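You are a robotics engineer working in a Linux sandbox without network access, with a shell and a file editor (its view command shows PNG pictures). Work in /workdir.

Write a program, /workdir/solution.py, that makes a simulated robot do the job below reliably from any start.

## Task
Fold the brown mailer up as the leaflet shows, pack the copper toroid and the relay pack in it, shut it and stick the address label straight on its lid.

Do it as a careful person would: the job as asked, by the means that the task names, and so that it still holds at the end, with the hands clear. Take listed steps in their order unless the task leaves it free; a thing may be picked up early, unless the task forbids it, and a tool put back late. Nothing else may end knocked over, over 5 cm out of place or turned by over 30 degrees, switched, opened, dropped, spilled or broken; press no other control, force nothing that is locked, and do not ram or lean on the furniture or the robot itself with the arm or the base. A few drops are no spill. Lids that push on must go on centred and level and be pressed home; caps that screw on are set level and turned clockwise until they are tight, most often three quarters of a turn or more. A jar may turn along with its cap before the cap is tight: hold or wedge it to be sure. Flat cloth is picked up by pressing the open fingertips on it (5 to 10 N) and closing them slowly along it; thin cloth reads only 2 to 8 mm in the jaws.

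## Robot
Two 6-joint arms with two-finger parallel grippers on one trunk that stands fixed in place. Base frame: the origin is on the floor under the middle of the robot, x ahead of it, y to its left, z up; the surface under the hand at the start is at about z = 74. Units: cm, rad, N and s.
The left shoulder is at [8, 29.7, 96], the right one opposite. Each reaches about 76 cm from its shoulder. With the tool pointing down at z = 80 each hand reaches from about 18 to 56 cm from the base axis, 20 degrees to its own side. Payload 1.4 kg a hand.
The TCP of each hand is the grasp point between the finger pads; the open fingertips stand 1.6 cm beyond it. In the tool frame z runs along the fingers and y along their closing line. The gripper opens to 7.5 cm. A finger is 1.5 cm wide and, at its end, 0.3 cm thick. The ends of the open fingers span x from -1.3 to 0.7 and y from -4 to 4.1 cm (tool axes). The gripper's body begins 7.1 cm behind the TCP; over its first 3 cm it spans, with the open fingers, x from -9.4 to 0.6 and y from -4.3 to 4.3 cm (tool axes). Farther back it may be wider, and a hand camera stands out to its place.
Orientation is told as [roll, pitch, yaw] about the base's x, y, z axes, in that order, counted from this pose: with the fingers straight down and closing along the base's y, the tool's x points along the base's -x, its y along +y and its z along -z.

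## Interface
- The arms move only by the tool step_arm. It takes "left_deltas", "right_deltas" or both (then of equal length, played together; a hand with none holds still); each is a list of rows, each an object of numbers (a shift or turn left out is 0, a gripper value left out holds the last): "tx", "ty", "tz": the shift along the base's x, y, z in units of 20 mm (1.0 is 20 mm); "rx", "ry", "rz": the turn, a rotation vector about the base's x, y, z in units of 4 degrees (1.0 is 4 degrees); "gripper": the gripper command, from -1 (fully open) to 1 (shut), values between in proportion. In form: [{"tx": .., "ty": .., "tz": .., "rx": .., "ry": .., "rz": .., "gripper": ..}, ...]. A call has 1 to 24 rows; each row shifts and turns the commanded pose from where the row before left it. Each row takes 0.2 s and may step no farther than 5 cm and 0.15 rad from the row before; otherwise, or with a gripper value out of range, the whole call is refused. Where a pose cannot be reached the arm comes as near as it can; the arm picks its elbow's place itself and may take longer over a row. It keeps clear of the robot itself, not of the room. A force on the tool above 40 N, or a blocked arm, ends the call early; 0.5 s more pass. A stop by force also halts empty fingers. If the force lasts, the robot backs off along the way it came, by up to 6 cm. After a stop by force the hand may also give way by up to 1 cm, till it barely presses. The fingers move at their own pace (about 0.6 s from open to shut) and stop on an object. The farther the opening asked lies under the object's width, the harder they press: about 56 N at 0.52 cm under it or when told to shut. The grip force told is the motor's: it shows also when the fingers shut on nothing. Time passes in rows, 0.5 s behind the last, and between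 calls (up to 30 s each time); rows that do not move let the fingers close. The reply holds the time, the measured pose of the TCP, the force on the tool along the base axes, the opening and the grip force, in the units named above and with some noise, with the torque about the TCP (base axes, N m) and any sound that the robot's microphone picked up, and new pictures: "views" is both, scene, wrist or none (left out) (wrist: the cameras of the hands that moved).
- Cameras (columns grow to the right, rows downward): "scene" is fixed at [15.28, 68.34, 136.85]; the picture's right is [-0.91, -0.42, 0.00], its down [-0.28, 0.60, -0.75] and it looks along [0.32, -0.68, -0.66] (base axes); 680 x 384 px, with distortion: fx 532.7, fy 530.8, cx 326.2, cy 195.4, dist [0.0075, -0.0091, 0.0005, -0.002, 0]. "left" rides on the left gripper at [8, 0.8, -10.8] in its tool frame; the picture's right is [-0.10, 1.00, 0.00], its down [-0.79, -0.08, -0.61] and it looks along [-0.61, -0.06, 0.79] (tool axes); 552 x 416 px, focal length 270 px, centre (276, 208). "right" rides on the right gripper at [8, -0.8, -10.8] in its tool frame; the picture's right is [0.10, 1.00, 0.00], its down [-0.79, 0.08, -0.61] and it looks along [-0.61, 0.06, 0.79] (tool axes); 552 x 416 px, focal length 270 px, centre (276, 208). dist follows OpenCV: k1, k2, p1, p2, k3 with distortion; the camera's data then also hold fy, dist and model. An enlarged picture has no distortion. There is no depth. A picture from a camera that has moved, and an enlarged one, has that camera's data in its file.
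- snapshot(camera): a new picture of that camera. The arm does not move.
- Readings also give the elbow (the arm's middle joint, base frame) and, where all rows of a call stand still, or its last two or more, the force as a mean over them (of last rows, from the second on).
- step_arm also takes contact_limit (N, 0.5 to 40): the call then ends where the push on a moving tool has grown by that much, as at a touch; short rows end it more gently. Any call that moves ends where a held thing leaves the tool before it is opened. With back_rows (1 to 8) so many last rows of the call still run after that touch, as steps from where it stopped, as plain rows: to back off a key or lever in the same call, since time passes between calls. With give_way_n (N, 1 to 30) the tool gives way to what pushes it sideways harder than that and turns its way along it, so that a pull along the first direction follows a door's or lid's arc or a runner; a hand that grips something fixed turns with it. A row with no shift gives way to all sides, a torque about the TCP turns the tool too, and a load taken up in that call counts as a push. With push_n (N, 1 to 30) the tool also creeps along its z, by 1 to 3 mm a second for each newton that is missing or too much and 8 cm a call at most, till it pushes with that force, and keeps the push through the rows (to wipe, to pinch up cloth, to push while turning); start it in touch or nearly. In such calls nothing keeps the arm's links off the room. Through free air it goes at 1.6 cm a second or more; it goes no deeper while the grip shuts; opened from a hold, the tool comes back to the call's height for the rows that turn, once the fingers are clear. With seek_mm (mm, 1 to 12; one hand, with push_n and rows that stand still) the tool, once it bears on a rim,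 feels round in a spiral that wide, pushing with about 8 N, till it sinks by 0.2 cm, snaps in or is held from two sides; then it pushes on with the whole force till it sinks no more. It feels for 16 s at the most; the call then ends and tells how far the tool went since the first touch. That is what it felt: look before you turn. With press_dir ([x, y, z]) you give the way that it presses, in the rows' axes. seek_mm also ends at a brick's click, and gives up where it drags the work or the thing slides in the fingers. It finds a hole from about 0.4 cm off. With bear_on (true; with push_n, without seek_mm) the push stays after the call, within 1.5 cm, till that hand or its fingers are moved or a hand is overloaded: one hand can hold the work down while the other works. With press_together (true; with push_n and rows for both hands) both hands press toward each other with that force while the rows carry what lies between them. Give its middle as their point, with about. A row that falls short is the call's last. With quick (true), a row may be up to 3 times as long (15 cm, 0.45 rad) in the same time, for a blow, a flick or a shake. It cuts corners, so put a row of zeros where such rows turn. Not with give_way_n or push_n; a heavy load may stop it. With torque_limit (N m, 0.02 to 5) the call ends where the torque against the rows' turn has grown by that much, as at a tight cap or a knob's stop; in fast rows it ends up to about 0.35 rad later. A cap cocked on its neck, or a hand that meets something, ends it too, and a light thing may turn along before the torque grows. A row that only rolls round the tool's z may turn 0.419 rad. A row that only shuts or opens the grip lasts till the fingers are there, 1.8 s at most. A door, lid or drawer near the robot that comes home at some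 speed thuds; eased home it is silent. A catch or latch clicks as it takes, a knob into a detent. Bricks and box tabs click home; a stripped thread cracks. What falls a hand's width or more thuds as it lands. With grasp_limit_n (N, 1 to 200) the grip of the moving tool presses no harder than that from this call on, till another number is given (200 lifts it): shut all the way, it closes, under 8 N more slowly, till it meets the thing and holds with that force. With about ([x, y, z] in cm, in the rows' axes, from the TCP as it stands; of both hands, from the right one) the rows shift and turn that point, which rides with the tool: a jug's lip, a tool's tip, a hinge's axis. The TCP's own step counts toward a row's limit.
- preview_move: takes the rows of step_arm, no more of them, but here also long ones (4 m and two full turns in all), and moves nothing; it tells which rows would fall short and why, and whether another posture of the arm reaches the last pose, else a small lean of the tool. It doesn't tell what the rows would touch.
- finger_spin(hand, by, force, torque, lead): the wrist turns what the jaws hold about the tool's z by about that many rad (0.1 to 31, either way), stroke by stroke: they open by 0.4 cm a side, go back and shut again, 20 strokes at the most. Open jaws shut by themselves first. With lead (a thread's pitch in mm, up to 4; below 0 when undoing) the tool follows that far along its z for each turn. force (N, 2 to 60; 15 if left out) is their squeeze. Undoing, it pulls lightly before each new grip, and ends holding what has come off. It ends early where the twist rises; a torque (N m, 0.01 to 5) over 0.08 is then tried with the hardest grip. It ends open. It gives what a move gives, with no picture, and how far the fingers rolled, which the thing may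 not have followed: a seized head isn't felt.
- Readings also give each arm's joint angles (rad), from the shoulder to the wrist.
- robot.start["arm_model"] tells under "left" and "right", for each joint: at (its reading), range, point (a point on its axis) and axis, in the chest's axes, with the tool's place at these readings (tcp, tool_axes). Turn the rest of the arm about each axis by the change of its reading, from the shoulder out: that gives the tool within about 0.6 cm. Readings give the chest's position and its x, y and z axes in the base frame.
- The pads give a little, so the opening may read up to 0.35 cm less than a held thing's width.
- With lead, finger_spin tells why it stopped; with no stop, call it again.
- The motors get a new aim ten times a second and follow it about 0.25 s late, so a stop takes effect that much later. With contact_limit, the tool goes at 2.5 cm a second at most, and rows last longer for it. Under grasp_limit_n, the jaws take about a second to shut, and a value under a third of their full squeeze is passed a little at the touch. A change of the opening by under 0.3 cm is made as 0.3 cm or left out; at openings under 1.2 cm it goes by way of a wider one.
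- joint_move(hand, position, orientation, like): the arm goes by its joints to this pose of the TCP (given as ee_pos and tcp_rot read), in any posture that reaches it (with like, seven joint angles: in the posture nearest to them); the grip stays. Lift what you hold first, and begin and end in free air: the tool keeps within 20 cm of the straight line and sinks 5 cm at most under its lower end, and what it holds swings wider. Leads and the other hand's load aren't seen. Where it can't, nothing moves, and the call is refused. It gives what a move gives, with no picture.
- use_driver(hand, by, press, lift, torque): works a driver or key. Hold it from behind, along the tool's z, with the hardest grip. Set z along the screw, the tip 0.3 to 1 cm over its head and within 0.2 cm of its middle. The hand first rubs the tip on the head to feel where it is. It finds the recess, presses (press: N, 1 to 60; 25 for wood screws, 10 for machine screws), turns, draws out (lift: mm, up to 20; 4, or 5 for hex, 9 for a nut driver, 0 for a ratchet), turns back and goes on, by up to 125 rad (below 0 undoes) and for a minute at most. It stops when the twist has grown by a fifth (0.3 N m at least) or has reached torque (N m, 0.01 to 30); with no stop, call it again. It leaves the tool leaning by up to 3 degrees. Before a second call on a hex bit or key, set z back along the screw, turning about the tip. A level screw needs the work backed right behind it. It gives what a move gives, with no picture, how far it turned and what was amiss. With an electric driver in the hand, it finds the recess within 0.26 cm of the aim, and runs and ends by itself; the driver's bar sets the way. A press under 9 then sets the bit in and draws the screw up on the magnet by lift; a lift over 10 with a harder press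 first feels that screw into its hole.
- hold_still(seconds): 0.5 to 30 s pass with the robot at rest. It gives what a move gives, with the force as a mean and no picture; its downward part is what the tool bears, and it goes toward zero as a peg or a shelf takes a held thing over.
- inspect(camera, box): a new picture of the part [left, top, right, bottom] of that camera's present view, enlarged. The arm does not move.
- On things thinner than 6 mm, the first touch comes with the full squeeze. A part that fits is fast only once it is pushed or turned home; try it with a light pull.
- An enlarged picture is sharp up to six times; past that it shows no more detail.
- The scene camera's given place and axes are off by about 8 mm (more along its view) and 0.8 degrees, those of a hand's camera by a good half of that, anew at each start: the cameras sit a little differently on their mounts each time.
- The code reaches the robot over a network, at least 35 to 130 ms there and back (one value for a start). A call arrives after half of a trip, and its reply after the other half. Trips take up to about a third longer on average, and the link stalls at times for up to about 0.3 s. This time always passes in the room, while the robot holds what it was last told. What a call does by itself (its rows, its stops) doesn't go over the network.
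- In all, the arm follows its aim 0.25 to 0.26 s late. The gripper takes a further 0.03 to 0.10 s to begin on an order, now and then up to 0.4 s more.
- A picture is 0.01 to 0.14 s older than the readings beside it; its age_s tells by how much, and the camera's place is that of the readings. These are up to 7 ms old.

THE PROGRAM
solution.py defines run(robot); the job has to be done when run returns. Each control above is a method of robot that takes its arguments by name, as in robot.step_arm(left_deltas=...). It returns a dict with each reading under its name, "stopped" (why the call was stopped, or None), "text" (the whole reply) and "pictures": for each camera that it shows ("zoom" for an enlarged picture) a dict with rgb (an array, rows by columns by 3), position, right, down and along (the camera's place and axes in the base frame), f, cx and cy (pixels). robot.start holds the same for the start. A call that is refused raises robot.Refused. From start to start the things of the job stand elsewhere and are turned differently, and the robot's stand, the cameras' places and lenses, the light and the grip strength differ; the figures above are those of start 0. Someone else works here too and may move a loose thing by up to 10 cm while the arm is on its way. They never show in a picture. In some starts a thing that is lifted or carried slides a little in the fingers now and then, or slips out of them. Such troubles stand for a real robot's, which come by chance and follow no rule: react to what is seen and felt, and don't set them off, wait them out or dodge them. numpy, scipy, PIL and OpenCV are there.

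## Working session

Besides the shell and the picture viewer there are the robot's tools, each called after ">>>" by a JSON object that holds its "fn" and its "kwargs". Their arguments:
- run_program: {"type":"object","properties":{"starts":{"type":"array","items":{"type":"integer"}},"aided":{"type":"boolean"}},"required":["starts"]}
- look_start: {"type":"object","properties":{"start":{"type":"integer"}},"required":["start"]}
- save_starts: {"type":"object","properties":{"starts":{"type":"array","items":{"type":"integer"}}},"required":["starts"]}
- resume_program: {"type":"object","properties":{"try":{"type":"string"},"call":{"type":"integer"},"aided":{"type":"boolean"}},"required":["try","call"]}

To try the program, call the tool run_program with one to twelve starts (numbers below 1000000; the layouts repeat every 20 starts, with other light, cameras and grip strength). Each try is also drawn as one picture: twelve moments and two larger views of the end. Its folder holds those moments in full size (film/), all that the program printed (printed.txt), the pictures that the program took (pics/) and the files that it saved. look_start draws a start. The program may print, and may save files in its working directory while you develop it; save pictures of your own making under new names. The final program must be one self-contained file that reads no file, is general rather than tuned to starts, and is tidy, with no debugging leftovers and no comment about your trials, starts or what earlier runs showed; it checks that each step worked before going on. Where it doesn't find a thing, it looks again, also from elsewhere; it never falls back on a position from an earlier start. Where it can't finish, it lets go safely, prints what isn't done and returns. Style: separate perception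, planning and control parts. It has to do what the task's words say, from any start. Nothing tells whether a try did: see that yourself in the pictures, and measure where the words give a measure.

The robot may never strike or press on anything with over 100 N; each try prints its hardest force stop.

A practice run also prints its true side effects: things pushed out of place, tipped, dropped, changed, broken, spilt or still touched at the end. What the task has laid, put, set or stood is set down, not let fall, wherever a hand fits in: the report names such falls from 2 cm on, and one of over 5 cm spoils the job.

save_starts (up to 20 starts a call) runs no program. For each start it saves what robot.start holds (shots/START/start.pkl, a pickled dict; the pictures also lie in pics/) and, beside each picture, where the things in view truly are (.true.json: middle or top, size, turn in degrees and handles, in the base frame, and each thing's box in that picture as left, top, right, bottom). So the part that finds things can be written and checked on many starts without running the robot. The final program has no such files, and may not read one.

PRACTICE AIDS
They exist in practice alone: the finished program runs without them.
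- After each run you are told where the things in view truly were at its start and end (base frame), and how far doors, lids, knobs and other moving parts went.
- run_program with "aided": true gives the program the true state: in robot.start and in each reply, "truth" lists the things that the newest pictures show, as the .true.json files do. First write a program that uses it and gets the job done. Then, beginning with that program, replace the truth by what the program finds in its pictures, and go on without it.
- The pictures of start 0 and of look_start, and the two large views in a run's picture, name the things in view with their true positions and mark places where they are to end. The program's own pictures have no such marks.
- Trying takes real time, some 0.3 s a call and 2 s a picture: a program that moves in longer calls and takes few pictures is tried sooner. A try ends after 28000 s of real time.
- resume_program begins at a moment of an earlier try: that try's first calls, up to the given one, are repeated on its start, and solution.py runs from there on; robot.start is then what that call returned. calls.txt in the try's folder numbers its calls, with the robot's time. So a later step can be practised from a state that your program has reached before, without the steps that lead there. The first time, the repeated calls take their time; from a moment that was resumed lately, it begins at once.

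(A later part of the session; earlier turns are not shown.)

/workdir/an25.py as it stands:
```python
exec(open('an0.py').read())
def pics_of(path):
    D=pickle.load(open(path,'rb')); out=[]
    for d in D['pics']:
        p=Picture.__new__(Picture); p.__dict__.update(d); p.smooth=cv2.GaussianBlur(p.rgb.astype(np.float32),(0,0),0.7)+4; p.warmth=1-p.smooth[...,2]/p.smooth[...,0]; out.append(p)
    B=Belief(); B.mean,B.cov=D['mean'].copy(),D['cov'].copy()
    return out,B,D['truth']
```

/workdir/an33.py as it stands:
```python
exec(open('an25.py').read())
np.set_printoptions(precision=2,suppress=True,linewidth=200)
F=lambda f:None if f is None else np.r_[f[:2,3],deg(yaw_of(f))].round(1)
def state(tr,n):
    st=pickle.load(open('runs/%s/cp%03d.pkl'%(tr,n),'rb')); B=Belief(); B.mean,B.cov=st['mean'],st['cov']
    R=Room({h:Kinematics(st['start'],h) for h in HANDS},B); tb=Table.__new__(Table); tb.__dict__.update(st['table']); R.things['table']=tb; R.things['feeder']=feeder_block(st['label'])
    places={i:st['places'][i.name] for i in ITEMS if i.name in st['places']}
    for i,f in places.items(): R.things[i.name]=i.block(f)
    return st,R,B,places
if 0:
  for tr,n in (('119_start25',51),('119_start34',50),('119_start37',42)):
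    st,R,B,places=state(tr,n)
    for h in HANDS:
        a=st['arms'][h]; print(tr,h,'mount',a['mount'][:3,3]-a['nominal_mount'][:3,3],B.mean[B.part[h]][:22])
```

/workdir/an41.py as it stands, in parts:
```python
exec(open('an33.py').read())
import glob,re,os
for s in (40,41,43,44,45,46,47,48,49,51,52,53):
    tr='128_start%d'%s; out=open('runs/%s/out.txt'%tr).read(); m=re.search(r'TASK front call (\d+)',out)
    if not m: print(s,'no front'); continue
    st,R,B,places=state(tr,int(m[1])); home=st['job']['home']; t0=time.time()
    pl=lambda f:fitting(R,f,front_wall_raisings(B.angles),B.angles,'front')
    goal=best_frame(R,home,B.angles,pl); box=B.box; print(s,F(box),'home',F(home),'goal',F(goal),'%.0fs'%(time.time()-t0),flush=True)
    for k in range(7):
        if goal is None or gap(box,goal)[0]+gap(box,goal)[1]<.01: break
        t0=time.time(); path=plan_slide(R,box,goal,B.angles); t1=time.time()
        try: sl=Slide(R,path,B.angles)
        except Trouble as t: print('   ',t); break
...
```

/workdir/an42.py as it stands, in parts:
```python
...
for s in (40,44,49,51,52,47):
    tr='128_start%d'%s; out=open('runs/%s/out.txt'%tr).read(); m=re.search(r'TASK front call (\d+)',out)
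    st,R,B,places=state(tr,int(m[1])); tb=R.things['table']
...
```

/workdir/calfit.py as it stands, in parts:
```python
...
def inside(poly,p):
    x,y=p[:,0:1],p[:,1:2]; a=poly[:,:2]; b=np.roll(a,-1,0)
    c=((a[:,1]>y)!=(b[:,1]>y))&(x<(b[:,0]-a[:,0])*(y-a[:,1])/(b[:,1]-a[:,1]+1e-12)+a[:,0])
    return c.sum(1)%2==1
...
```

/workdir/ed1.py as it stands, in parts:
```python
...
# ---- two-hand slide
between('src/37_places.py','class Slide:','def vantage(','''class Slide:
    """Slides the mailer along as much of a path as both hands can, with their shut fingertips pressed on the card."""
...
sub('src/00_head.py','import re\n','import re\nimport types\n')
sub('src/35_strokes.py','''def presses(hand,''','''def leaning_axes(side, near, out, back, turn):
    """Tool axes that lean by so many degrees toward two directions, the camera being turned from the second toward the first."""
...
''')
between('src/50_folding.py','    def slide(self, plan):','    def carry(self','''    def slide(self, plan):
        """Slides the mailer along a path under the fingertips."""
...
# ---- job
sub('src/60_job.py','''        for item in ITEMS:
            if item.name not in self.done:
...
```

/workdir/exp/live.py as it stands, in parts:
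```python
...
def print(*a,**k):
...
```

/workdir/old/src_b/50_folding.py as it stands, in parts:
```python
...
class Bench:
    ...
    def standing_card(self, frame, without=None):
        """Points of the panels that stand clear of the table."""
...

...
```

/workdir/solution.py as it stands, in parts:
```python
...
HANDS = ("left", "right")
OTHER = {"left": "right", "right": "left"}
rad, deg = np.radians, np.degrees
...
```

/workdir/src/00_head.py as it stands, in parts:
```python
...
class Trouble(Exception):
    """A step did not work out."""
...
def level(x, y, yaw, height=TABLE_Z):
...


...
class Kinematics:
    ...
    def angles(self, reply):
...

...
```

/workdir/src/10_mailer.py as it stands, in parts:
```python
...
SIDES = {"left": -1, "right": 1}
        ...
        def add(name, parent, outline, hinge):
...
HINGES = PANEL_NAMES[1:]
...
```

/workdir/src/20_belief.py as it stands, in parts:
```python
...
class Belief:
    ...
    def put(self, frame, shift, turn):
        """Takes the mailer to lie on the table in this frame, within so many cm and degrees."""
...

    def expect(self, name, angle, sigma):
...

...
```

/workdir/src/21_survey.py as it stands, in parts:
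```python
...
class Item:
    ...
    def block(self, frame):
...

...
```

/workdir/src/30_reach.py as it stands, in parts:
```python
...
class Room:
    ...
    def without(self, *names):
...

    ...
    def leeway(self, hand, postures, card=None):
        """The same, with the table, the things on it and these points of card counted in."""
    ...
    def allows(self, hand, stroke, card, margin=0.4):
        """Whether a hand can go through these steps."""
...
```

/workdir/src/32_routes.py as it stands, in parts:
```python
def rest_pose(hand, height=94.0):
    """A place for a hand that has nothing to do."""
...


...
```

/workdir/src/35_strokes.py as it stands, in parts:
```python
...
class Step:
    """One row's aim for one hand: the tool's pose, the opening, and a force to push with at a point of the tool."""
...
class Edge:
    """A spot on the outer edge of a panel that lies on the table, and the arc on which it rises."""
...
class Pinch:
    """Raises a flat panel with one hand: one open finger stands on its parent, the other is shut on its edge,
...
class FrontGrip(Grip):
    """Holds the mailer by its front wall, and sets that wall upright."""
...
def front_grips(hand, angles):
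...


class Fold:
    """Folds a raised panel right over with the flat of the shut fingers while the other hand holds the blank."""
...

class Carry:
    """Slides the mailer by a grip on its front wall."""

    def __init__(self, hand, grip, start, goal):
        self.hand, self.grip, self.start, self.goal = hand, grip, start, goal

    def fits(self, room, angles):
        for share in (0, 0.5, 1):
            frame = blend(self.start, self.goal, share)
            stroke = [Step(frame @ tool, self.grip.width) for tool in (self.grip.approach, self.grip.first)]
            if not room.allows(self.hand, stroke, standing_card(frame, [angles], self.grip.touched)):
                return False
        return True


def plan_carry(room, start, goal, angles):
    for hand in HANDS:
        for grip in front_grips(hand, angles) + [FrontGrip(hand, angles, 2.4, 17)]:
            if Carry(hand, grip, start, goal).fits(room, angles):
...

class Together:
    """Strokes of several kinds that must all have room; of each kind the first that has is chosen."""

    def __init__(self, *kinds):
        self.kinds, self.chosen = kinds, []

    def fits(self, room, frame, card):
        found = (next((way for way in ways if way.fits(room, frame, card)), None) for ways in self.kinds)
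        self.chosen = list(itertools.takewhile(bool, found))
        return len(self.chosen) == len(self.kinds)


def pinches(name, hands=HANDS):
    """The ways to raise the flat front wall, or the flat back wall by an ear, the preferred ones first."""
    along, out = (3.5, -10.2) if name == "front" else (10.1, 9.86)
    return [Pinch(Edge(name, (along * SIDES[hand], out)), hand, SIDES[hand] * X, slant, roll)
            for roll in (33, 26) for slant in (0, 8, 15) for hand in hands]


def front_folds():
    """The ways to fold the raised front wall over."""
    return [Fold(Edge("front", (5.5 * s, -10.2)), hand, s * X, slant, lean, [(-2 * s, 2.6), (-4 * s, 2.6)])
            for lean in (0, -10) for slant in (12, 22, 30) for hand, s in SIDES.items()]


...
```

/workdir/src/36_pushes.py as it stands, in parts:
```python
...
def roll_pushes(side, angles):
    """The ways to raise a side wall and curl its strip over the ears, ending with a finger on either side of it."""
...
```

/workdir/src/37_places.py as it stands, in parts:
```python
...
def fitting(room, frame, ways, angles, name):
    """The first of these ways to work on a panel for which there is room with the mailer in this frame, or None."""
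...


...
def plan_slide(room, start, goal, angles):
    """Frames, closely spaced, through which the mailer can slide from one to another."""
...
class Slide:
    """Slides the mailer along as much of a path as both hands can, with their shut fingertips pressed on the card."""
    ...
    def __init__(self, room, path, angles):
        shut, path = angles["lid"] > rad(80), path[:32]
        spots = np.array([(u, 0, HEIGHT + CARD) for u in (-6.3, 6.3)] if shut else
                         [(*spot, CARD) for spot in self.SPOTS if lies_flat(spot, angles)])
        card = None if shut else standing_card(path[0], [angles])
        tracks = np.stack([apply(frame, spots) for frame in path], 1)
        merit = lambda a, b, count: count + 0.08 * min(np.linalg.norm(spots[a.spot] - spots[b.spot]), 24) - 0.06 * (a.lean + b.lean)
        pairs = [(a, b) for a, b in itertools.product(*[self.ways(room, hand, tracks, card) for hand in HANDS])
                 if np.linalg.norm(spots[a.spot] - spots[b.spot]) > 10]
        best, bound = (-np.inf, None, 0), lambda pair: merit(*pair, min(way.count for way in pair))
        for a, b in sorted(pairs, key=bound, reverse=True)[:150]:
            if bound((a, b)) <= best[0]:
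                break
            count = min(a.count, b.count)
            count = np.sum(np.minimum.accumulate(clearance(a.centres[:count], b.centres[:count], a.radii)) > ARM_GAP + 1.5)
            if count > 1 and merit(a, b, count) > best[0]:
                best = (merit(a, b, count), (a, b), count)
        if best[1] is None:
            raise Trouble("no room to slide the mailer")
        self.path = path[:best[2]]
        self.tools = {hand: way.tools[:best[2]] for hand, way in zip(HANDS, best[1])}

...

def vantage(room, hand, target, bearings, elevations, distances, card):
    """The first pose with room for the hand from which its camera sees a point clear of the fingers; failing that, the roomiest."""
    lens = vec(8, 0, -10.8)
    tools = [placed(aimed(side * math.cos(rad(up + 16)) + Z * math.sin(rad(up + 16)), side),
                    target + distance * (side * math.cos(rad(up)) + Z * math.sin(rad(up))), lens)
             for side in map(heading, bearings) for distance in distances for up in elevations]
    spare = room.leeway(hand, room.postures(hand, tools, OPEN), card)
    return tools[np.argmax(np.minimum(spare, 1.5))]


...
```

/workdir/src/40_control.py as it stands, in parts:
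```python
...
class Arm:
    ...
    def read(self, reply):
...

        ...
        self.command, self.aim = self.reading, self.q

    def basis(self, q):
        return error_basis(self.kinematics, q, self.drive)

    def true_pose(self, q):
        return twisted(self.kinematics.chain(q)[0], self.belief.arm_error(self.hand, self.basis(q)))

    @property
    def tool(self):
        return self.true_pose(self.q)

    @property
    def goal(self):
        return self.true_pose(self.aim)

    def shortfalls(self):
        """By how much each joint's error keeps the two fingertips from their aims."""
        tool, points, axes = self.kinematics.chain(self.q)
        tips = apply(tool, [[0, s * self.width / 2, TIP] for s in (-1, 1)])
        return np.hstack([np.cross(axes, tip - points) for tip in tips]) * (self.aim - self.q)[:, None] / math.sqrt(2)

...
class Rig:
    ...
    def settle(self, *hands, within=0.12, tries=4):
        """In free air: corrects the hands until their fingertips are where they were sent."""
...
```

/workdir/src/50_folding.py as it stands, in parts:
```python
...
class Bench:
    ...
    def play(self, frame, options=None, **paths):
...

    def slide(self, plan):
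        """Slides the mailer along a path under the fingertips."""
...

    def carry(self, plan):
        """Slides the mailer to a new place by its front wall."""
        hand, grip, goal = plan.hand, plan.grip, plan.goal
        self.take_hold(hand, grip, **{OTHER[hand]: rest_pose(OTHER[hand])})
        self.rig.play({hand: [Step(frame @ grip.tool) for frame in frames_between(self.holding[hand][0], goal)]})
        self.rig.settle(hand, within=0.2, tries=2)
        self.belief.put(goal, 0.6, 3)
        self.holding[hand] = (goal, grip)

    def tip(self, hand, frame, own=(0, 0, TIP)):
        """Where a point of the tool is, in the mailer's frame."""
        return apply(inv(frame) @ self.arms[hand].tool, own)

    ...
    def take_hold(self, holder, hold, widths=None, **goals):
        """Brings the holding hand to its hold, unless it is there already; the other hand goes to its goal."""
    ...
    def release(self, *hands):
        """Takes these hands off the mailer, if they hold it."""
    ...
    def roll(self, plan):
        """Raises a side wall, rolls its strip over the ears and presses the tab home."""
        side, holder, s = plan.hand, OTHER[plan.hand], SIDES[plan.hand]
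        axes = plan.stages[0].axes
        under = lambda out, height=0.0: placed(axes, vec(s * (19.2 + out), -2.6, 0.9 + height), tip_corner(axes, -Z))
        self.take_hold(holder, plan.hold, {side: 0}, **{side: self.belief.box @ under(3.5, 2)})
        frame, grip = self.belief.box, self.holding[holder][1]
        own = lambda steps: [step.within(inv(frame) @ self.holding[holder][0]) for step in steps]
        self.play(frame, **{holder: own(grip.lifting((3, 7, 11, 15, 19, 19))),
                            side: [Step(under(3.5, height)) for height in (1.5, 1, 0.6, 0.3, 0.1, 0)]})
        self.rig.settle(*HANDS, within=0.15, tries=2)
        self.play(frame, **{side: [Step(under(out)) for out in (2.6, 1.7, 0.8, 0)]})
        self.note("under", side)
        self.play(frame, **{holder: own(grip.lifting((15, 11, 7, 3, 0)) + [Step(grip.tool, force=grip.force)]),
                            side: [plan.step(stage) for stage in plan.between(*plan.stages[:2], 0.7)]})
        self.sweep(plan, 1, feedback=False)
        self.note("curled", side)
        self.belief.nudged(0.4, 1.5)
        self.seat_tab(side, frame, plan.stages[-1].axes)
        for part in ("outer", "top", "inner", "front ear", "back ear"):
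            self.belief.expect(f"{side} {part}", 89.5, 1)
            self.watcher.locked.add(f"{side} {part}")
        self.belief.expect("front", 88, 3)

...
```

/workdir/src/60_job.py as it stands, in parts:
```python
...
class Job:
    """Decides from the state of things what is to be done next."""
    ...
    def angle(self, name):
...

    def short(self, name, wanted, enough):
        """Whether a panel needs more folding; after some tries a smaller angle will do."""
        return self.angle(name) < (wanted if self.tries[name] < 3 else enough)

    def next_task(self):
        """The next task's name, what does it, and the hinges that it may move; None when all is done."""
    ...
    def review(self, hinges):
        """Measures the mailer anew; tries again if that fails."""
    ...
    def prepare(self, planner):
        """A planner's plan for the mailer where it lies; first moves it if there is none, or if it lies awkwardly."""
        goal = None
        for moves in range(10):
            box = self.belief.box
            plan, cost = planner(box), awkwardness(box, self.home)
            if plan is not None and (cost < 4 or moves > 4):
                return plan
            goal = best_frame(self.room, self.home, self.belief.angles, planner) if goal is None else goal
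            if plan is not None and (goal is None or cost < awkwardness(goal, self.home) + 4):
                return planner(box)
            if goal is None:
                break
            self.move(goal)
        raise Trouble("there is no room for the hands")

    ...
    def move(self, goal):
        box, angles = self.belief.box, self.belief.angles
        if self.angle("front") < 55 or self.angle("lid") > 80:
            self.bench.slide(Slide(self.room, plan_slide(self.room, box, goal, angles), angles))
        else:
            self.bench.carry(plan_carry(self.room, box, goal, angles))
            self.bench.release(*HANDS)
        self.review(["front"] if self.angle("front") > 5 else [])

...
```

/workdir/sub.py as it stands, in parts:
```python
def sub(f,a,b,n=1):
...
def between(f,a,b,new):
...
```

View /workdir/v/a.jpg

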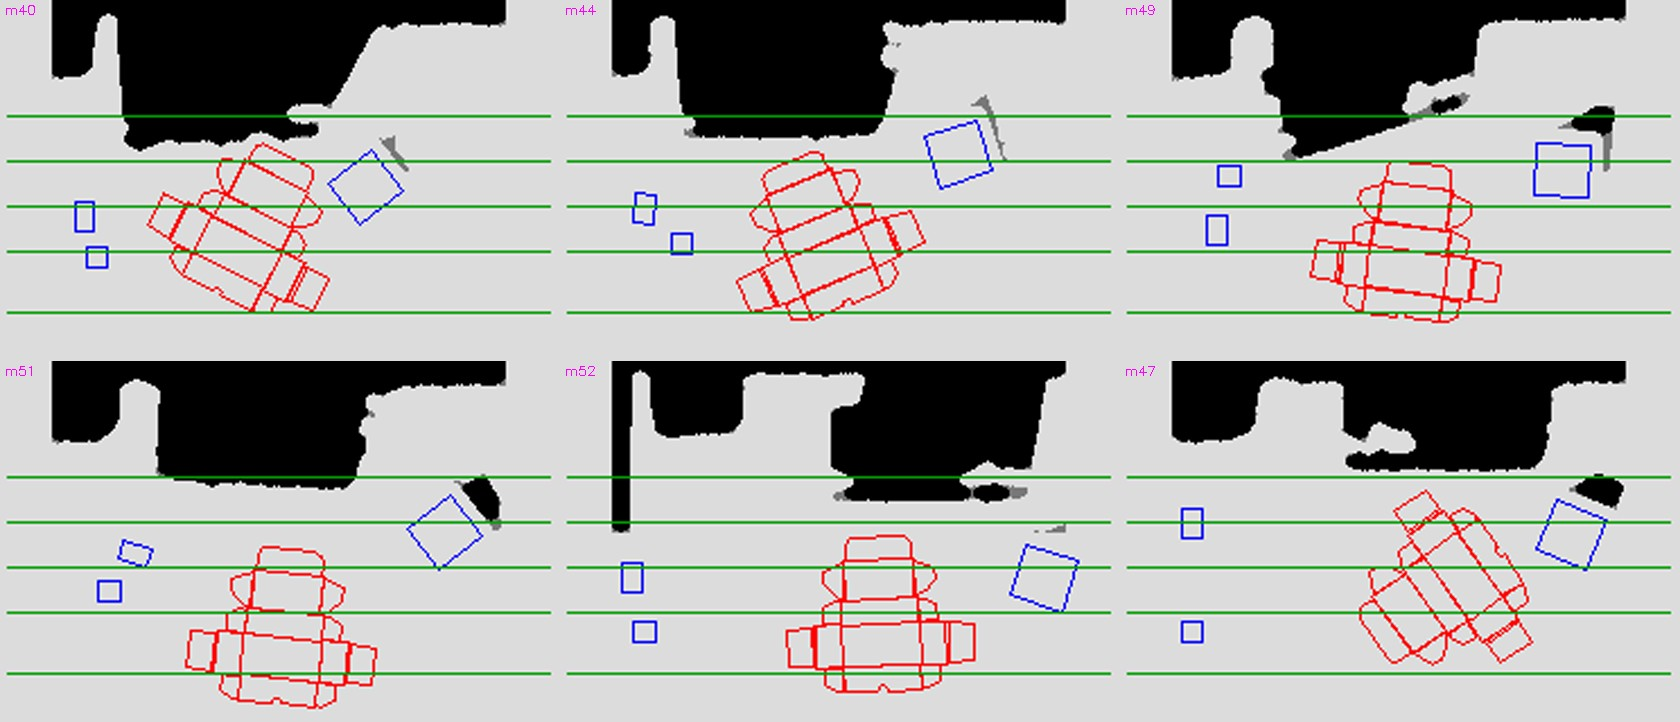

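View /workdir/v/b.jpg

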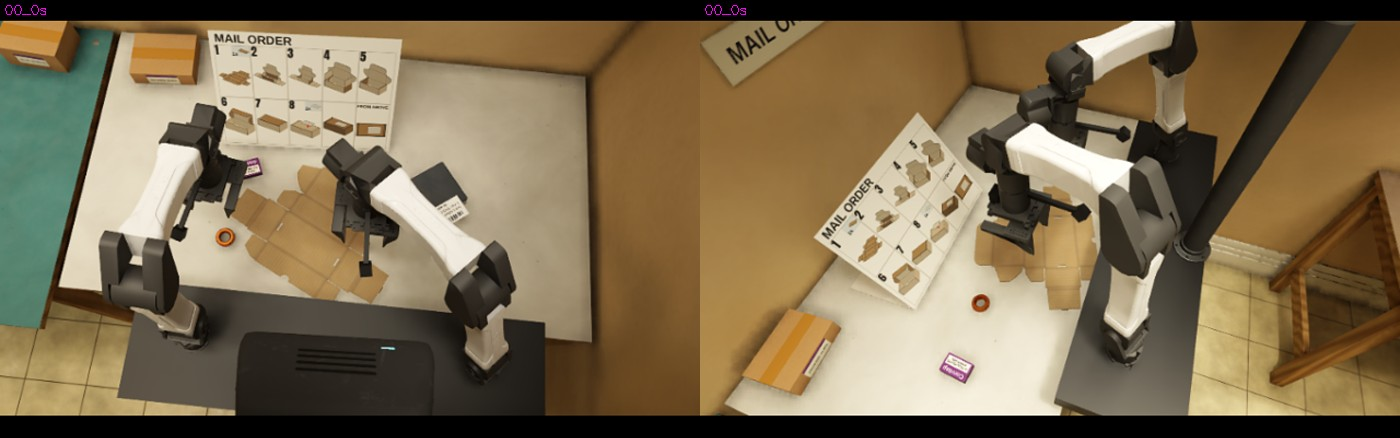

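```bash
cd /workdir; cat an32.py; cat > ed2.py <<'E'
from sub import *
sub('src/37_places.py','path[:32]','path[:20]')
sub('src/35_strokes.py','''    along, out = (3.5, -10.2) if name == "front" else (10.1, 9.86)
    return [Pinch(Edge(name, (along * SIDES[hand], out)), hand, SIDES[hand] * X, slant, roll)
            for roll in (33, 26) for slant in (0, 8, 15) for hand in hands]
''','''    spots = [(3.5, -10.2), (7, -10.2)] if name == "front" else [(10.1, 9.86)]
    return [Pinch(Edge(name, (along * SIDES[hand], out)), hand, SIDES[hand] * X, slant, roll)
            for roll in (33, 26) for slant in (0, 8, 15) for along, out in spots for hand in hands]
''')
sub('src/35_strokes.py','''    return [Fold(Edge("front", (5.5 * s, -10.2)), hand, s * X, slant, lean, [(-2 * s, 2.6), (-4 * s, 2.6)])
            for lean in (0, -10) for slant in (12, 22, 30) for hand, s in SIDES.items()]''','''    return [Fold(Edge("front", (along * s, -10.2)), hand, s * X, slant, lean, [(-2 * s, 2.6), (-4 * s, 2.6)])
            for lean in (0, -10) for slant in (12, 22, 30) for along in (5.5, 7.5) for hand, s in SIDES.items()]''')
between('src/35_strokes.py','class Carry:','class Together:','')
sub('src/37_places.py','def vantage(','''class Carry:
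    """Slides the mailer along as much of a path as a hand can that grips its front wall."""

    def __init__(self, room, path, angles):
        cards = [standing_card(frame, [angles], ("front",)) for frame in (path[0], path[-1])]
        self.path = []
        for grip, hand in [(grip, hand) for hand in HANDS for grip in front_grips(hand, angles) + [FrontGrip(hand, angles, 2.4, 17)]]:
            if not room.allows(hand, [Step(path[0] @ tool, grip.width) for tool in (grip.approach, grip.first)], cards[0]):
                continue
            postures = room.postures(hand, np.array(path)[:, None] @ np.array([grip.approach, grip.tool]), grip.width)
            count = np.sum(np.minimum.accumulate(room.leeway(hand, postures).min(1)) > 0.8 + room.caution)
            if count > len(self.path):
                self.hand, self.grip, self.path = hand, grip, path[:count]
        if len(self.path) < 2:
            raise Trouble("no room to carry the mailer")


def vantage(''')
sub('src/37_places.py','''        cards = [standing_card(frame, [angles], ("front",)) for frame in (path[0], path[-1])]
        self.path = []
''','''        card, self.path = standing_card(path[0], [angles], ("front",)), []
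''')
sub('src/37_places.py','cards[0]):','card):')
between('src/50_folding.py','    def carry(self, plan):','    def tip(self','''    def carry(self, plan):
        """Slides the mailer along a path by its front wall."""
        hand, grip = plan.hand, plan.grip
        self.take_hold(hand, grip, **{OTHER[hand]: rest_pose(OTHER[hand])})
        self.rig.play({hand: [Step(frame @ grip.tool) for frame in plan.path[1:]]})
        self.rig.settle(hand, within=0.2, tries=2)
        self.belief.put(plan.path[-1], 0.6, 3)
        self.holding[hand] = (plan.path[-1], grip)
        self.release(hand)

''')
between('src/60_job.py','''        box, angles = self.belief.box, self.belief.angles
        if self.angle("front") < 55''','''        self.review(["front"]''','''        angles = self.belief.angles
        path = plan_slide(self.room, self.belief.box, goal, angles)
        if self.angle("front") < 55 or self.angle("lid") > 80:
            self.bench.slide(Slide(self.room, path, angles))
        else:
            self.bench.carry(Carry(self.room, path, angles))
''')
sub('src/60_job.py','''            if plan is not None and (cost < 4 or moves > 4):''','''            if plan is not None and (cost < 4 or moves > 4 or not self.handy):''')
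sub('src/60_job.py','''        if self.angle("front") < 55 or self.angle("lid") > 80:
            self.bench.slide(Slide(self.room, path, angles))
        else:
            self.bench.carry(Carry(self.room, path, angles))
''','''        if self.handy:
            self.bench.carry(Carry(self.room, path, angles))
        else:
            self.bench.slide(Slide(self.room, path, angles))
''')
sub('src/60_job.py','''    def short(self''','''    @property
    def handy(self):
        """Whether the front wall can be gripped."""
        return self.angle("front") > 55 and self.angle("lid") < 66

    def short(self''')
E
python3 ed2.py; python3 an41.py
```

```text
exec(open('an25.py').read())
np.set_printoptions(precision=1,suppress=True,linewidth=200)
def world(path):
    pics,B,T=pics_of(path)
    for p in pics:
        if p.source!='scene': p.opening=p.arms[p.source][1]
    hands=[p for p in pics if p.source!='scene']; order=[p for p in pics if p.source=='scene'][-1:]+hands
    B.forget(); assert fit_blank(B,order)
    R=Room(room.kinematics,B); tb=R.things['table']=Table(hands,B.box); L=find_label(hands,tb.edge)
    places={i:i.find(order,lambda p:tb.edge<p[0]<80 and abs(p[1])<55) for i in ITEMS}
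    print(path[5:-11],[out_of_place(B,[p],tb) for p in hands])
    R.things['feeder']=feeder_block(L)
    for i,f in places.items(): R.things[i.name]=i.block(f)
    tb.clear(np.min([t.distance(TABLE_GRID) for t in R.without('table').things.values()],0)<3)
    return R,B,places,L
F=lambda f:None if f is None else np.r_[f[:2,3],deg(yaw_of(f))]
if __name__=='__main__':
  for path in sorted(glob.glob('runs/118_*/survey.pkl')):
    R,B,places,L=world(path); t=time.time()
    home,cov,items=plan_layout(R,B.box,places); print('  box',F(B.box),'home',F(home),[(i.name,F(places[i])) for i in items],'%.0fs'%(time.time()-t))
    for i in items:
        t=time.time(); p=plan_parking(R,i,places[i],cov); print('   park',i.name,p and (p.hand,F(p.result)),'%.0fs'%(time.time()-t))
        if p: places[i]=p.result; R.things[i.name]=i.block(p.result)
    flat=B.angles; t=time.time()
    g=best_frame(R,home,flat,lambda f:fitting(R,f,front_wall_raisings(flat),flat,'front')); print('   front',F(g),'%.0fs'%(time.time()-t))
    box=B.box
    for k in range(6):
        if g is None or gap(box,g)[0]+gap(box,g)[1]<.01: break
        t=time.time(); s=Slide(R,plan_slide(R,box,g,flat),flat); box=s.path[-1]; print('   slide',s.hand,apply(s.hold,FINGERTIP),F(box),'%.0fs'%(time.time()-t))
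    print('   peels',[(k) for k,p in enumerate(peels()) if p.can_take(R,L)],F(L))
40 [  30.1    9.4 -117.5] home [ 37.5   0.  -92. ] goal [  31.5    9.  -117. ] 1s
    3/3 [  31.5    9.  -117. ] [(array([-17.,   0.]), np.float64(6.0)), (array([11., -0.]), np.float64(6.0))] 0.0 0.3s
41 [ 36.3  -9.3 123.7] home [ 37.5   0.  -92. ] goal [ 37.5   0.  -92. ] 1s
    20/38 [  36.9   -4.5 -162.2] [(array([ 5., -7.]), np.float64(6.0)), (array([-5., 16.]), np.float64(6.0))] 0.0 1.3s
    19/19 [ 37.5   0.  -92. ] [(array([-6., -7.]), np.float64(6.0)), (array([6., 7.]), np.float64(6.0))] 0.0 1.3s
43 [ 33.7  -6.5 -92. ] home [ 37.5   0.  -92. ] goal [ 39.   0. -92.] 1s
    8/8 [ 39.   0. -92.] [(array([-17.,   0.]), np.float64(6.0)), (array([17.,  0.]), np.float64(6.0))] 0.0 0.6s
44 [ 28.    2.  -67.9] home [ 37.5   0.  -92. ] goal [  33.    0. -127.] 6s
    18/18 [  33.    0. -127.] [(array([-11.,  -0.]), np.float64(15.0)), (array([6., 7.]), np.float64(6.0))] 7.8 1.3s
45 [ 43.4   6.1 -84.9] home [ 37.5   0.  -92. ] goal [ 37.5   0.  -92. ] 1s
    9/9 [ 37.5   0.  -92. ] [(array([-17.,   0.]), np.float64(6.0)), (array([17.,  0.]), np.float64(6.0))] 7.6 0.6s
46 [  39.8  -18.6 -122.6] home [ 37.5   0.  -92. ] goal [ 37.5   0.  -92. ] 1s
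    20/20 [ 37.5   0.  -92. ] [(array([-6., -7.]), np.float64(15.0)), (array([17., -0.]), np.float64(6.0))] 7.3 1.1s
47 [ 38.2 -14.   34.7] home [ 37.5   6.  -92. ] goal [ 37.5  18.  -92. ] 1s
    20/33 [ 37.4   5.7 -40.5] [(array([-6., 16.]), np.float64(6.0)), (array([-5., -7.]), np.float64(6.0))] 7.7 1.2s
    14/14 [ 37.5  18.  -92. ] [(array([-17.,  -0.]), np.float64(6.0)), (array([18.,  1.]), np.float64(15.0))] 0.0 0.9s
48 [  39.4   -0.2 -114.7] home [ 37.5  -6.  -92. ] goal [ 37.5  -6.  -92. ] 1s
    7/7 [ 37.5  -6.  -92. ] [(array([-17.,   0.]), np.float64(6.0)), (array([17., -0.]), np.float64(6.0))] 0.0 0.5s
49 [ 25.9  -1.4 -97.4] home [ 37.5   6.  -92. ] goal [ 36. -15. -92.] 1s
    16/16 [ 36. -15. -92.] [(array([-17.,   0.]), np.float64(6.0)), (array([11., -0.]), np.float64(6.0))] 0.0 1.0s
51 [ 20.3  -0.3 -95.5] home [ 37.5   3.  -92. ] goal [ 33.   3. -92.] 1s
    12/12 [ 33.   3. -92.] [(array([-17.,  -0.]), np.float64(15.0)), (array([5., 8.]), np.float64(6.0))] 0.0 0.8s
52 [ 23.1  -9.2 -87.8] home [ 37.5   0.  -92. ] goal [ 37.5  12.  -92. ] 1s
    20/24 [ 34.2   9.3 -90.7] [(array([-5.,  8.]), np.float64(6.0)), (array([17.,  0.]), np.float64(6.0))] 8.0 1.2s
    5/5 [ 37.5  12.  -92. ] [(array([-17.,   0.]), np.float64(6.0)), (array([17.,  0.]), np.float64(6.0))] 0.0 0.4s
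53 [ 28.1  -6.4 -87.6] home [ 37.5   9.  -92. ] goal [ 37.5   9.  -92. ] 1s
    17/17 [ 37.5   9.  -92. ] [(array([-17.,   0.]), np.float64(6.0)), (array([17.,  0.]), np.float64(6.0))] 0.0 1.1s
```

```bash
cd /workdir; ls -d runs/118_* runs/119_* runs/129_* | tr '\n' ' '; sed -n 1,134p src/36_pushes.py | grep -n "def \|class " ; grep -n "def \|class " src/36_pushes.py | tail -22; grep -n "def put\|def expect\|def nudged" -A7 src/20_belief.py | head -40
```

```text
runs/118_start20 runs/118_start21 runs/118_start22 runs/118_start24 runs/118_start27 runs/118_start29 runs/118_start38 runs/119_start25 runs/119_start34 runs/119_start37 runs/129_start43 runs/129_start45 runs/129_start54 runs/129_start55 1:def _finger_surface():
13:def leaning(side, back, camera):
18:class Stage:
22:    def __init__(self, angles, spot, axes, force=0.0, off=0.0, width=0.0):
25:    def toward(self, other, share):
32:class Push:
37:    def __init__(self, hand, panel, angles, stages, returns, holds, finger=0, touched=(), reach_in=4.5):
43:    def tip(self, stage):
46:    def angles(self, stage):
49:    def normal(self, stage):
52:    def step(self, stage, more=np.zeros(3)):
64:    def force(self, stage):
68:    def between(self, a, b, stride=0.9):
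76:    def drawn_back(self, stage, share=1.0):
79:    def fits(self, room, frame, _):
100:class Swing(Push):
103:    def step(self, stage, more=np.zeros(3)):
108:def pressing(hand, points):
112:def among(holds):
116:def card_gap(postures, card, balls):
121:def back_wall_pushes(angles, start, end, hands=HANDS):
193:        def stage(wall, top, inner, reach, lean, force, width=0.0):
204:def both_rolls(angles):
208:def across(side, slant):
213:def tuck_grips(hand, angles, then):
219:def leaned(angles, lean):
225:def swing(hand, name, angles, spot, axes, course, holds):
227:    def stage(state, width=0):
234:def wing_swings(side, angles):
244:def tuck_swings(angles):
257:def lid_presses(hand, frame, spot, force):
262:def lid_press(room, frame, spot, force, hands=HANDS):
268:class FrontStop:
273:    def __init__(self, axes, along):
277:    def taking(self):
280:    def loosening(self):
283:    def leaving(self):
287:class Shutting:
294:    def __init__(self, hand, angles, side, first):
313:    def state(self, lid, tuck):
316:    def step(self, panel, state, lean, width, down=0.0, forward=0.0):
323:    def fits(self, room, frame, _):
333:def shuttings(angles):
131:    def nudged(self, shift, turn):
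132-        """Notes that the mailer may have slid by so many cm and degrees."""
133-        self.loosen("box", [shift, shift, 0, 0, 0, rad(turn)])
134-
135-    def hinge(self, name):
136-        return self.part["hinges"][HINGES.index(name)]
137-
138:    def put(self, frame, shift, turn):
139-        """Takes the mailer to lie on the table in this frame, within so many cm and degrees."""
140-        self.reset("box", np.r_[frame[:2, 3], TABLE_Z, 0, 0, yaw_of(frame)], [shift, shift, 0.02, 1e-3, 1e-3, rad(turn)])
141-
142:    def expect(self, name, angle, sigma):
143-        self.reset(self.hinge(name), rad(angle), rad(sigma))
144-
145-    @property
146-    def box(self):
147-        state = self.mean[self.part["box"]]
148-        return pose(state[:3], rot(np.r_[state[3:5], 0]) @ rot(Z * state[5]))
149-
```

```bash
cd /workdir; cat > vj.py <<'E'
# virtual job: planning only.  usage: vj.py try[:call] ...
exec(open('an33.py').read())
import re
def virtual(tr,n=None):
    if n is None: n=int(re.search(r'TASK clearing call (\d+)',open('runs/%s/out.txt'%tr).read())[1])
    st,R,B,places=state(tr,n); log=[]; t0=time.time()
    class W:
        def __init__(s): s.places=places; s.label=st['label']; s.locked=set(st['locked']); s.inside=[]
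        def observe(s,h=()): pass
        def forget_item(s,i): s.places.pop(i,None); R.things.pop(i.name,None)
        def contents(s): return s.inside
        def find_label_again(s): pass
        def label_on_lid(s): pass
        def search_item(s,i): raise Trouble('search')
    w=W(); A=lambda n,a:B.expect(n,a,1)
    class Bn:
        def release(s,*a): pass
        def back_off(s): raise SystemError
        def slide(s,p): B.put(p.path[-1],.1,.1); log.append('S%s'%F(B.box).round().astype(int))
        def carry(s,p): B.put(p.path[-1],.1,.1); log.append('C%s'%F(B.box).round().astype(int))
        def pinch(s,p): A('front',22); log.append('pinch')
        def fold_over(s,p): A('front',80); log.append('fold')
        def raise_back_wall(s,a,b): A('back',40); log.append('lift')
        def push(s,p,d=0):
            if 'ear' in p.panel: A(p.panel,90)
            else: A('back',66 if deg(B.angles['back'])<58 else 83)
            log.append(''.join(x[0] for x in p.panel.split()))
        def swing(s,p,d): A(p.panel,55 if p.panel=='tuck' else 88); log.append(''.join(x[0] for x in p.panel.split()))
        def roll(s,p):
            for part in ("outer","top","inner","front ear","back ear"): A(f"{p.hand} {part}",89.5); w.locked.add(f"{p.hand} {part}")
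            A('front',88); A('back',88); log.append('roll')
        def shut(s,p):
            for n in ('lid','tuck'): A(n,90)
            log.append('shut')
    class H:
        def transfer(s,i,planner,into):
            p=planner(w.places[i]); log.append(('pack ' if into else 'park ')+i.name[0]+p.hand[0])
            if into: w.inside.append(i)
            else: w.places[i]=p.result; R.things[i.name]=i.block(p.result)
        def drag(s,i,planner):
            p=planner(w.places[i]); log.append('drag '+i.name[0]+p.hand[0]+str(F(p.result).round())); w.places[i]=p.result; R.things[i.name]=i.block(p.result)
        def peel(s,p): log.append('peel'+p.hand[0])
        def hover(s,p): return 1
        def lay(s,*a): pass
        def smooth(s,*a): pass
    j=Job.__new__(Job); j.belief,j.room,j.watcher,j.bench,j.handling=B,R,w,Bn(),H()
    j.unchecked=False; j.peel=None; j.__dict__.update(st['job']); log.append(str(F(B.box).round()))
    try:
        while (t:=j.next_task()) is not None:
            t1=time.time(); j.tries[t[0]]+=1; t[1]()
            if time.time()-t1>20: log.append('(%.0fs)'%(time.time()-t1))
            if j.tries[t[0]]>8: raise Trouble('loop')
        log.append('DONE')
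    except Trouble as e: log.append('!! %s: %s'%(t[0],e))
    print(tr,'L%d'%(int(tr.split('start')[1])%20),' '.join(log).replace('  ',' ').replace('[ ','['),'%.0fs'%(time.time()-t0),flush=True)
if __name__=='__main__':
  for a in sys.argv[1:]:
    virtual(*[int(x) if x.isdigit() else x for x in a.split(':')])
E
timeout 500 python3 vj.py 128_start40 128_start44 128_start51
```

```text
128_start40 L0 [30.  9. -117.] park rl (29s) park cl (27s) (30s) S[32  9 -117] pinch fold C[28  8 -103] C[28  9 -92] lift C[36  9 -92] t C[38  6 -101] l C[38 15 -88] rbe lbe lfe C[38  9 -88] rfe !! right roll: there is no room for the hands 116s
128_start44 L4 [28.  2. -68.] park cl S[33  0 -127] pinch fold C[28  6 -94] lift !! back: no room to carry the mailer 44s
128_start51 L11 [20. -0. -96.] park cl S[33  3 -92] pinch fold lift t l C[38  3 -92] rbe lbe lfe rfe roll roll pack rl pack cl rw lw t C[38 -9 -83] shut (72s) S[39  0 -83] peelr DONE 94s
```

```bash
cd /workdir; sed -n 1,255p src/36_pushes.py
```

```text
def _finger_surface():
    """Points over the finger on the tool's +y side, with the jaws shut."""
    points = []
    for back in np.r_[np.arange(0, 3, 0.25), np.arange(3, 7.3, 0.5)]:
        low, high, thickness = finger_section(back)
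        points += [(x, y, TIP - back) for x in np.linspace(low, high, 3 + int(2 * (high - low))) for y in (0, thickness)]
    return np.array(points)


FINGER_SURFACE = _finger_surface()


def leaning(side, back, camera):
    """Tool axes with the wrist so many degrees toward the mailer's right and toward its front."""
    return aimed(Z + X * math.tan(rad(side)) - Y * math.tan(rad(back)), camera)


class Stage:
    """A moment of a push: hinge angles (degrees), the fingertip's spot on the panel, the tool's axes, the force,
    how far the finger stays off the panel, and the opening."""

    def __init__(self, angles, spot, axes, force=0.0, off=0.0, width=0.0):
        self.angles, self.spot, self.axes, self.force, self.off, self.width = angles, vec(*spot), axes, force, off, width

    def toward(self, other, share):
        mix = lambda a, b: a + (b - a) * share
        return Stage({name: mix(angle, other.angles[name]) for name, angle in self.angles.items()},
                     mix(self.spot, other.spot), blend(pose(rotation=self.axes), pose(rotation=other.axes), share)[:3, :3],
                     mix(self.force, other.force), mix(self.off, other.off), mix(self.width, other.width))


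class Push:
    """Turns panels by pushing on the outside of one of them with a finger, while the other hand holds the mailer."""

    GAIN, CORRECTIONS = 1.2, 2  # N for each cm that the finger trails, and how often that is made up at a stage

    def __init__(self, hand, panel, angles, stages, returns, holds, finger=0, touched=(), reach_in=4.5):
        """`returns` are the stages on the way back; `finger` picks one of the open fingers by its side of the tool;
        `touched` are further panels that the fingers may touch; `holds` gives the other hand's choices for a frame."""
        self.hand, self.panel, self.rest, self.stages, self.returns = hand, panel, angles, stages, returns
        self.holds, self.finger, self.touched, self.hold, self.reach_in = holds, finger, [panel, *touched], None, reach_in

    def tip(self, stage):
        return vec(0, self.finger * stage.width / 2, TIP)

    def angles(self, stage):
        return {**self.rest, **{name: rad(angle) for name, angle in stage.angles.items()}}

    def normal(self, stage):
        return panel_poses(self.angles(stage))[self.panel][:3, 2]

    def step(self, stage, more=np.zeros(3)):
        """The step at which the finger lies against the panel, by its tip or by its face."""
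        panel = panel_poses(self.angles(stage))[self.panel]
        tool = placed(stage.axes, apply(panel, vec(*stage.spot, 0)), self.tip(stage))
        sides = [self.finger] if stage.width else (-1, 1)
        surface = np.vstack([(FINGER_SURFACE + Y * stage.width / 2) * [1, side, 1] for side in sides])
        local = apply(inv(panel) @ tool, surface)
        through = np.where(inside_polygon(PANELS[self.panel][3], local), local[:, 2], -np.inf)
        first = np.argmax(through)
        return Step(pose(-panel[:3, 2] * (through[first] + stage.off)) @ tool, stage.width,
                    panel[:3, :3] @ self.force(stage) + more, surface[first])

    def force(self, stage):
        """The finger's force, in the axes of the flat blank."""
        return stage.force * Z

    def between(self, a, b, stride=0.9):
        """The stages after a up to b, one for each row."""
        stages = (a, a.toward(b, 0.5), b)
        tools = [self.step(stage).target for stage in stages]
        tips = [apply(tool, self.tip(stage)) for tool, stage in zip(tools, stages)]
        count = math.ceil(max(np.linalg.norm(np.diff(tips, axis=0), axis=1).sum() / stride, gap(tools[0], tools[2])[1] / 0.07, 1))
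        return [a.toward(b, (i + 1) / count) for i in range(count)]

    def drawn_back(self, stage, share=1.0):
        return self.step(stage).target @ pose(-Z * self.reach_in * share)

    def fits(self, room, frame, _):
        """Whether both hands have room with the mailer in this frame; chooses the holding hand's pose."""
        stages = self.stages[:1] + [a.toward(b, share) for a, b in zip(self.stages, self.stages[1:]) for share in (0.5, 1)]
        stroke = [self.step(stage) for stage in stages]
        ends = [Step(self.drawn_back(stage), stage.width) for stage in (self.stages[0], self.returns[-1])]
        if not room.allows(self.hand, [step.within(frame) for step in stroke + ends], None):
            return False
        states = [self.angles(stage) for stage in stages]
        others = [name for name in PANEL_NAMES if name not in self.touched]
        for state, step in zip(states, stroke):
            postures = room.postures(self.hand, frame @ step.target, step.width)
            if (card_gap(postures, standing_card(frame, [state], self.touched), slice(None)) < 0.2
                    or card_gap(postures, standing_card(frame, [state], others), slice(FINGER_BALLS, None)) < 0.3):
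                return False
        if self.holds is None:
            return True
        self.hold = choose_hold(room, OTHER[self.hand], frame, self.holds(frame), stroke + ends,
                                states + [self.angles(self.returns[-1])])
        return self.hold is not None


class Swing(Push):
    """Turns a panel that is gripped by its faces; the stages give the tool's axes in the flat blank."""

    def step(self, stage, more=np.zeros(3)):
        panel = panel_poses(self.angles(stage))[self.panel]
        return Step(panel @ placed(stage.axes, vec(*stage.spot, CARD / 2), (0, 0, TIP)), stage.width, more)


def pressing(hand, points):
    return lambda frame: presses(hand, points, frame)


def among(holds):
    return lambda _: holds


def card_gap(postures, card, balls):
    """Least distance from some of a hand's balls to these points of card."""
    return (cKDTree(card).query(postures.centres[balls])[0] - postures.radii[balls]).min() if len(card) else np.inf


def back_wall_pushes(angles, start, end, hands=HANDS):
    """The ways to lift the back wall over by the side edge of the tuck."""
    for lean, back in ((48, 20), (48, 35), (48, 45)):
        for hand in hands:
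            s = SIDES[hand]
            stage = lambda wall, force, off=0.0: Stage(
                {"back": wall, "lid": 9 * force, "tuck": 2 * force}, (5.6 * s, 21),
                leaning(s * lean, np.interp(wall, [20, 80], [back, 0]), -Y), force, off)
            stages = [stage(start, 0, 0 if start < 20 else 1.5)]
            stages += [stage(wall, 0.9) for wall in np.linspace(start + 12, end, math.ceil((end - start) / 30))]
            anchors = [(-7 * s, -2), (-7.8 * s, -3)] if start < 20 else [(-u * s, -2.5) for u in (12, 13.5, 16.5)]
            yield Push(hand, "tuck", angles, stages, [stage(0.56 * end, 0, 0.8)], pressing(OTHER[hand], anchors))


def front_wall_raisings(angles):
    """The ways to fold the front wall over, and before that to raise it if it is too flat to get behind."""
    return [Together(front_folds()) if angles["front"] > rad(16) else Together(front_folds(), pinches("front"))]


def back_wall_raisings(angles):
    """The ways to lift the flat back wall by an ear, so that the other hand gets under the tuck."""
    return [Together(back_wall_pushes(angles, 7, 85, [hand]), pinches("back", [OTHER[hand]])) for hand in HANDS]


def back_wall_uprightings(angles):
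    """The ways to hold the back wall against its ears' stop, so that it stays nearly upright."""
    for push in back_wall_pushes(angles, deg(angles["back"]), 97):
        push.returns[0].angles["back"] = 84
        yield push


def wall_creases(angles):
    """The ways to press the raised back wall as far over as it goes, so that it will stay upright."""
    for lean, back, u in ((52, -14, 0), (58, -14, 0), (52, -20, 2)):
        for hand, s in SIDES.items():
            stage = lambda wall, force, off=0.0: Stage({"back": wall, "lid": 3 * force}, (u * s, 13.2),
                                                       leaning(s * lean, np.interp(wall, [75, 105, 145], [back, 0, 8]), -Y), force, off)
            stages = [stage(deg(angles["back"]), 0, 1.5), stage(105, 0.6), stage(130, 1.2), stage(143, 3.5)]
            yield Push(hand, "lid", angles, stages, [stage(110, 0), stage(84, 0, 1)],
                       pressing(OTHER[hand], [(-u * s, -2.5) for u in (12, 13.5, 16.5)]), touched=["tuck"])


def back_ear_pushes(side, angles, end=152):
    """The ways to sweep an ear of the back wall round until it nearly lies on that wall."""
    name, s = side + " back ear", SIDES[side]
    start = deg(angles[name])
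    for lean, back, turn in ((55, 46, 100), (53, 40, 90)):
        axes = leaning(s * lean, back, s * heading(rad(-s * turn)))
        stage = lambda ear, force, off=0.0: Stage({name: ear, "back": np.interp(ear, [60, 150], [91, 72])},
                                                  (11.6 * s, HALF_WIDTH + np.interp(ear, [0, 156], [2.4, 1.9])), axes, force, off)
        stages = [stage(start, 0, 1.6)] + [stage(ear, np.interp(ear, [30, 90], [2.2, 1.5]))
                                           for ear in np.linspace(start + 25, end, math.ceil((end - start) / 32))]
        yield Push(side, name, {**angles, "front": rad(89)}, stages, [stage(120, 0), stage(88, 0, 0.7)],
                   among(front_grips(OTHER[side], angles)))


def front_ear_swings(side, angles):
    """The ways to grip an ear of the front wall from above and turn it round."""
    name, s = side + " front ear", SIDES[side]
    for end, slant, start in ((160, 0, 20), (156, 8, 24), (160, 0, 32)):
        axes = aimed(-Y - s * X * math.tan(rad(slant)), -s * X)
        stage = lambda ear, width=0: Stage({name: ear}, (11.5 * s, -7.1), axes, 0, 0, width)
        start = max(start, deg(angles[name]))
        yield Swing(side, name, angles, [stage(start, 5), stage(start), stage(90), stage(end)], [stage(94), stage(94, 2.5)],
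                    pressing(OTHER[side], [(-u * s, v) for u, v in ((5, 0), (12, 0), (13.5, -2.5))]), touched=["front"])


def roll_pushes(side, angles):
    """The ways to raise a side wall and curl its strip over the ears, ending with a finger on either side of it."""
    s = SIDES[side]
    names = [side + part for part in (" outer", " top", " inner")]
    for back in (31, 36, 25):
        def stage(wall, top, inner, reach, lean, force, width=0.0):
            return Stage(dict(zip(names, (wall, top, inner))), (s * (15.11 + reach), np.interp(wall, [15, 70], [-2.5, 0])),
                         leaning(s * lean, np.interp(wall, [20, 90], [5, back]), -Y), force, 0, width)
        stages = [stage(5, 4, 3, 4.4, 52, 0), stage(15, 12, 6, 4.2, 48, 0.7), stage(40, 22, 10, 3.6, 32, 0.7),
                  stage(65, 22, 10, 3.6, 15, 0.7), stage(88, 24, 10, 3.6, 5, 0.8), stage(92, 48, 12, 3.6, 0, 1.6, 3.0),
                  stage(91, 76, 12, 3.8, 0, 1.6, 5.8), stage(90, 96, 20, 4.0, 0, 1.6, 5.2),
                  stage(90, 96, 48, 4.2, 0, 1.6, 3.8), stage(90, 90, 70, 4.2, 0, 1.6, 2.4)]
        yield Push(side, names[2], {**angles, "front": rad(89)}, stages, stages[-1:], among(front_grips(OTHER[side], angles)), s,
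                   names[:2] + [side + " front ear", side + " back ear"])


def both_rolls(angles):
    return [Together(*(roll_pushes(side, angles) for side in SIDES))]


def across(side, slant):
    """Tool axes for gripping a panel by its faces, with the wrist toward the blank's back and so far to one side."""
    return aimed(Y * math.cos(rad(slant)) + SIDES[side] * X * math.sin(rad(slant)), SIDES[side] * X - Y)


def tuck_grips(hand, angles, then):
    """Holds on the flat tuck's side edge, which take the lid from some hinge angles to others."""
    flats = [placed(across(hand, slant), vec(5.6 * SIDES[hand], 20.8, CARD / 2), (0, 0, TIP)) for slant in (79, 85)]
    return [Grip(panel_poses(then)["tuck"] @ flat, ("tuck",), panel_poses(angles)["tuck"] @ flat, 1, 3.4) for flat in flats]


def leaned(angles, lean):
    """The hinge angles once the lid has been taken to a slope in degrees, with the back wall giving its share."""
    wall = angles["back"] + 0.35 * (rad(lean) - slope(angles, "lid"))
    return {**angles, "back": wall, "lid": rad(lean) - wall}


def swing(hand, name, angles, spot, axes, course, holds):
    """Grips a panel and takes it through a course of slopes for the lid and angles for itself; the last is its rest."""
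    def stage(state, width=0):
        lid = leaned(angles, state[0])
        return Stage({"back": deg(lid["back"]), "lid": deg(lid["lid"]), name: state[1]}, spot, axes, 0, 0, width)
    return Swing(hand, name, angles, [stage(course[0], 5.5)] + [stage(state) for state in course[:-1]],
                 [stage(course[-1]), stage(course[-1], 2.5)], among(holds), touched=["lid", "tuck", hand + " wing"])


def wing_swings(side, angles):
    """The ways to crease a wing while the other hand holds the lid upright, with the tuck bent out of the way."""
    name, held = side + " wing", {**angles, "tuck": angles["tuck"] - rad(11)}
    for end in (152, 148, 143):
        course = [(88, angle) for angle in (deg(angles[name]), 75, end, 92)]
        for slant in (35, 32):
            yield swing(side, name, held, (11.7 * SIDES[side], 15.3), across(side, slant), course,
                        tuck_grips(OTHER[side], angles, leaned(held, 88)))


def tuck_swings(angles):
    """The ways to crease the tuck, while the other hand tilts the mailer back to bring the turn within the wrist's range."""
    for tilt in (20, 24, 28, 32):
        for slant in (60, 50, 72):
            for hand, s in SIDES.items():
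                stage = lambda tuck, share, width=0: Stage({"tilt": tilt * share, "lid": -4 * share, "tuck": tuck}, (5.7 * s, 21.1),
                                                           across(hand, slant), 0, 0, width)
                start, grips = deg(angles["tuck"]), [FrontGrip(OTHER[hand], angles, 2.6, low, 3.7, 3.2) for low in (59, 55)]
                yield Swing(hand, "tuck", angles, [stage(start, 0, 5), stage(start, 0), stage(max(start, 45), 0.7), stage(109, 1)],
                            [stage(75, 0.5), stage(60, 0), stage(60, 0, 2)], among(grips),
                            touched=["lid", hand + " wing"], reach_in=3.6)
```

```bash
cd /workdir; cat > an43.py <<'E'
exec(open('an33.py').read())
st,R,B,places=state('128_start40',int(sys.argv[1]))
flat=dict.fromkeys(HINGES,0.0); walled={**flat,**{n:rad(88) for n in HINGES if n in('front','back') or n.endswith('ear')}}
print({n:F(t.place) for n,t in R.things.items() if n!='table'})
for name,room_ in (('all',R),('no table',R.without('table')),('no feeder',R.without('feeder'))):
  for side in ('right','left'):
    print(name,side)
    for yaw in (-84,-92,-100):
        print(yaw,' '.join(''.join('x' if fitting(room_,level(x,y,rad(yaw)),roll_pushes(side,walled),walled,side+' outer') else '.' for y in (-3,3,9,15,21)) for x in (34.5,36,37.5,39,40.5)))
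E
grep TASK runs/128_start40/out.txt | head -6; python3 an43.py $(grep "TASK front" runs/128_start40/out.txt | head -1 | cut -d' ' -f4)
```

```text
TASK calibration call 22 t 18 real 29 cpu 6
TASK clearing call 48 t 60 real 76 cpu 11
TASK clearing call 74 t 121 real 270 cpu 53
TASK clearing call 94 t 178 real 399 cpu 86
TASK clearing call 115 t 222 real 454 cpu 104
TASK front call 119 t 241 real 481 cpu 121
{'feeder': array([ 44.5, -19. , -52. ]), 'relay pack': array([ 38. ,  43.2, 180. ]), 'copper toroid': array([29. , 40.5,  0. ])}
all right
-84 ..... ..... ..... ..... .....
-92 ..... x...x ..... ..... .....
-100 ..... ..... x.... x.... .....
all left
-84 ..... ..... xxxx. xxxx. xxxx.
-92 ..... xxxx. xxxx. xxxx. xxxx.
-100 xxxx. xxxx. xxx.. xxx.. .xx..
no table right
-84 ..... ..... ..... ..... .....
-92 ..... x...x ..... ..... .....
-100 ..... ..... x.... x.... .....
no table left
-84 ..... ..... xxxx. xxxx. xxxx.
-92 ..... xxxx. xxxx. xxxx. xxxx.
-100 xxxx. xxxx. xxx.. xxx.. xxx..
no feeder right
-84 xxxxx xxxxx xxxxx xxxxx xxxxx
-92 ..... xxxxx xxxxx xxxxx xxxxx
-100 ..... ..... xxxx. xxxx. xxxx.
no feeder left
-84 ..... ..... xxxx. xxxx. xxxx.
-92 ..... xxxx. xxxx. xxxx. xxxx.
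-100 xxxx. xxxx. xxx.. xxx.. .xx..
```

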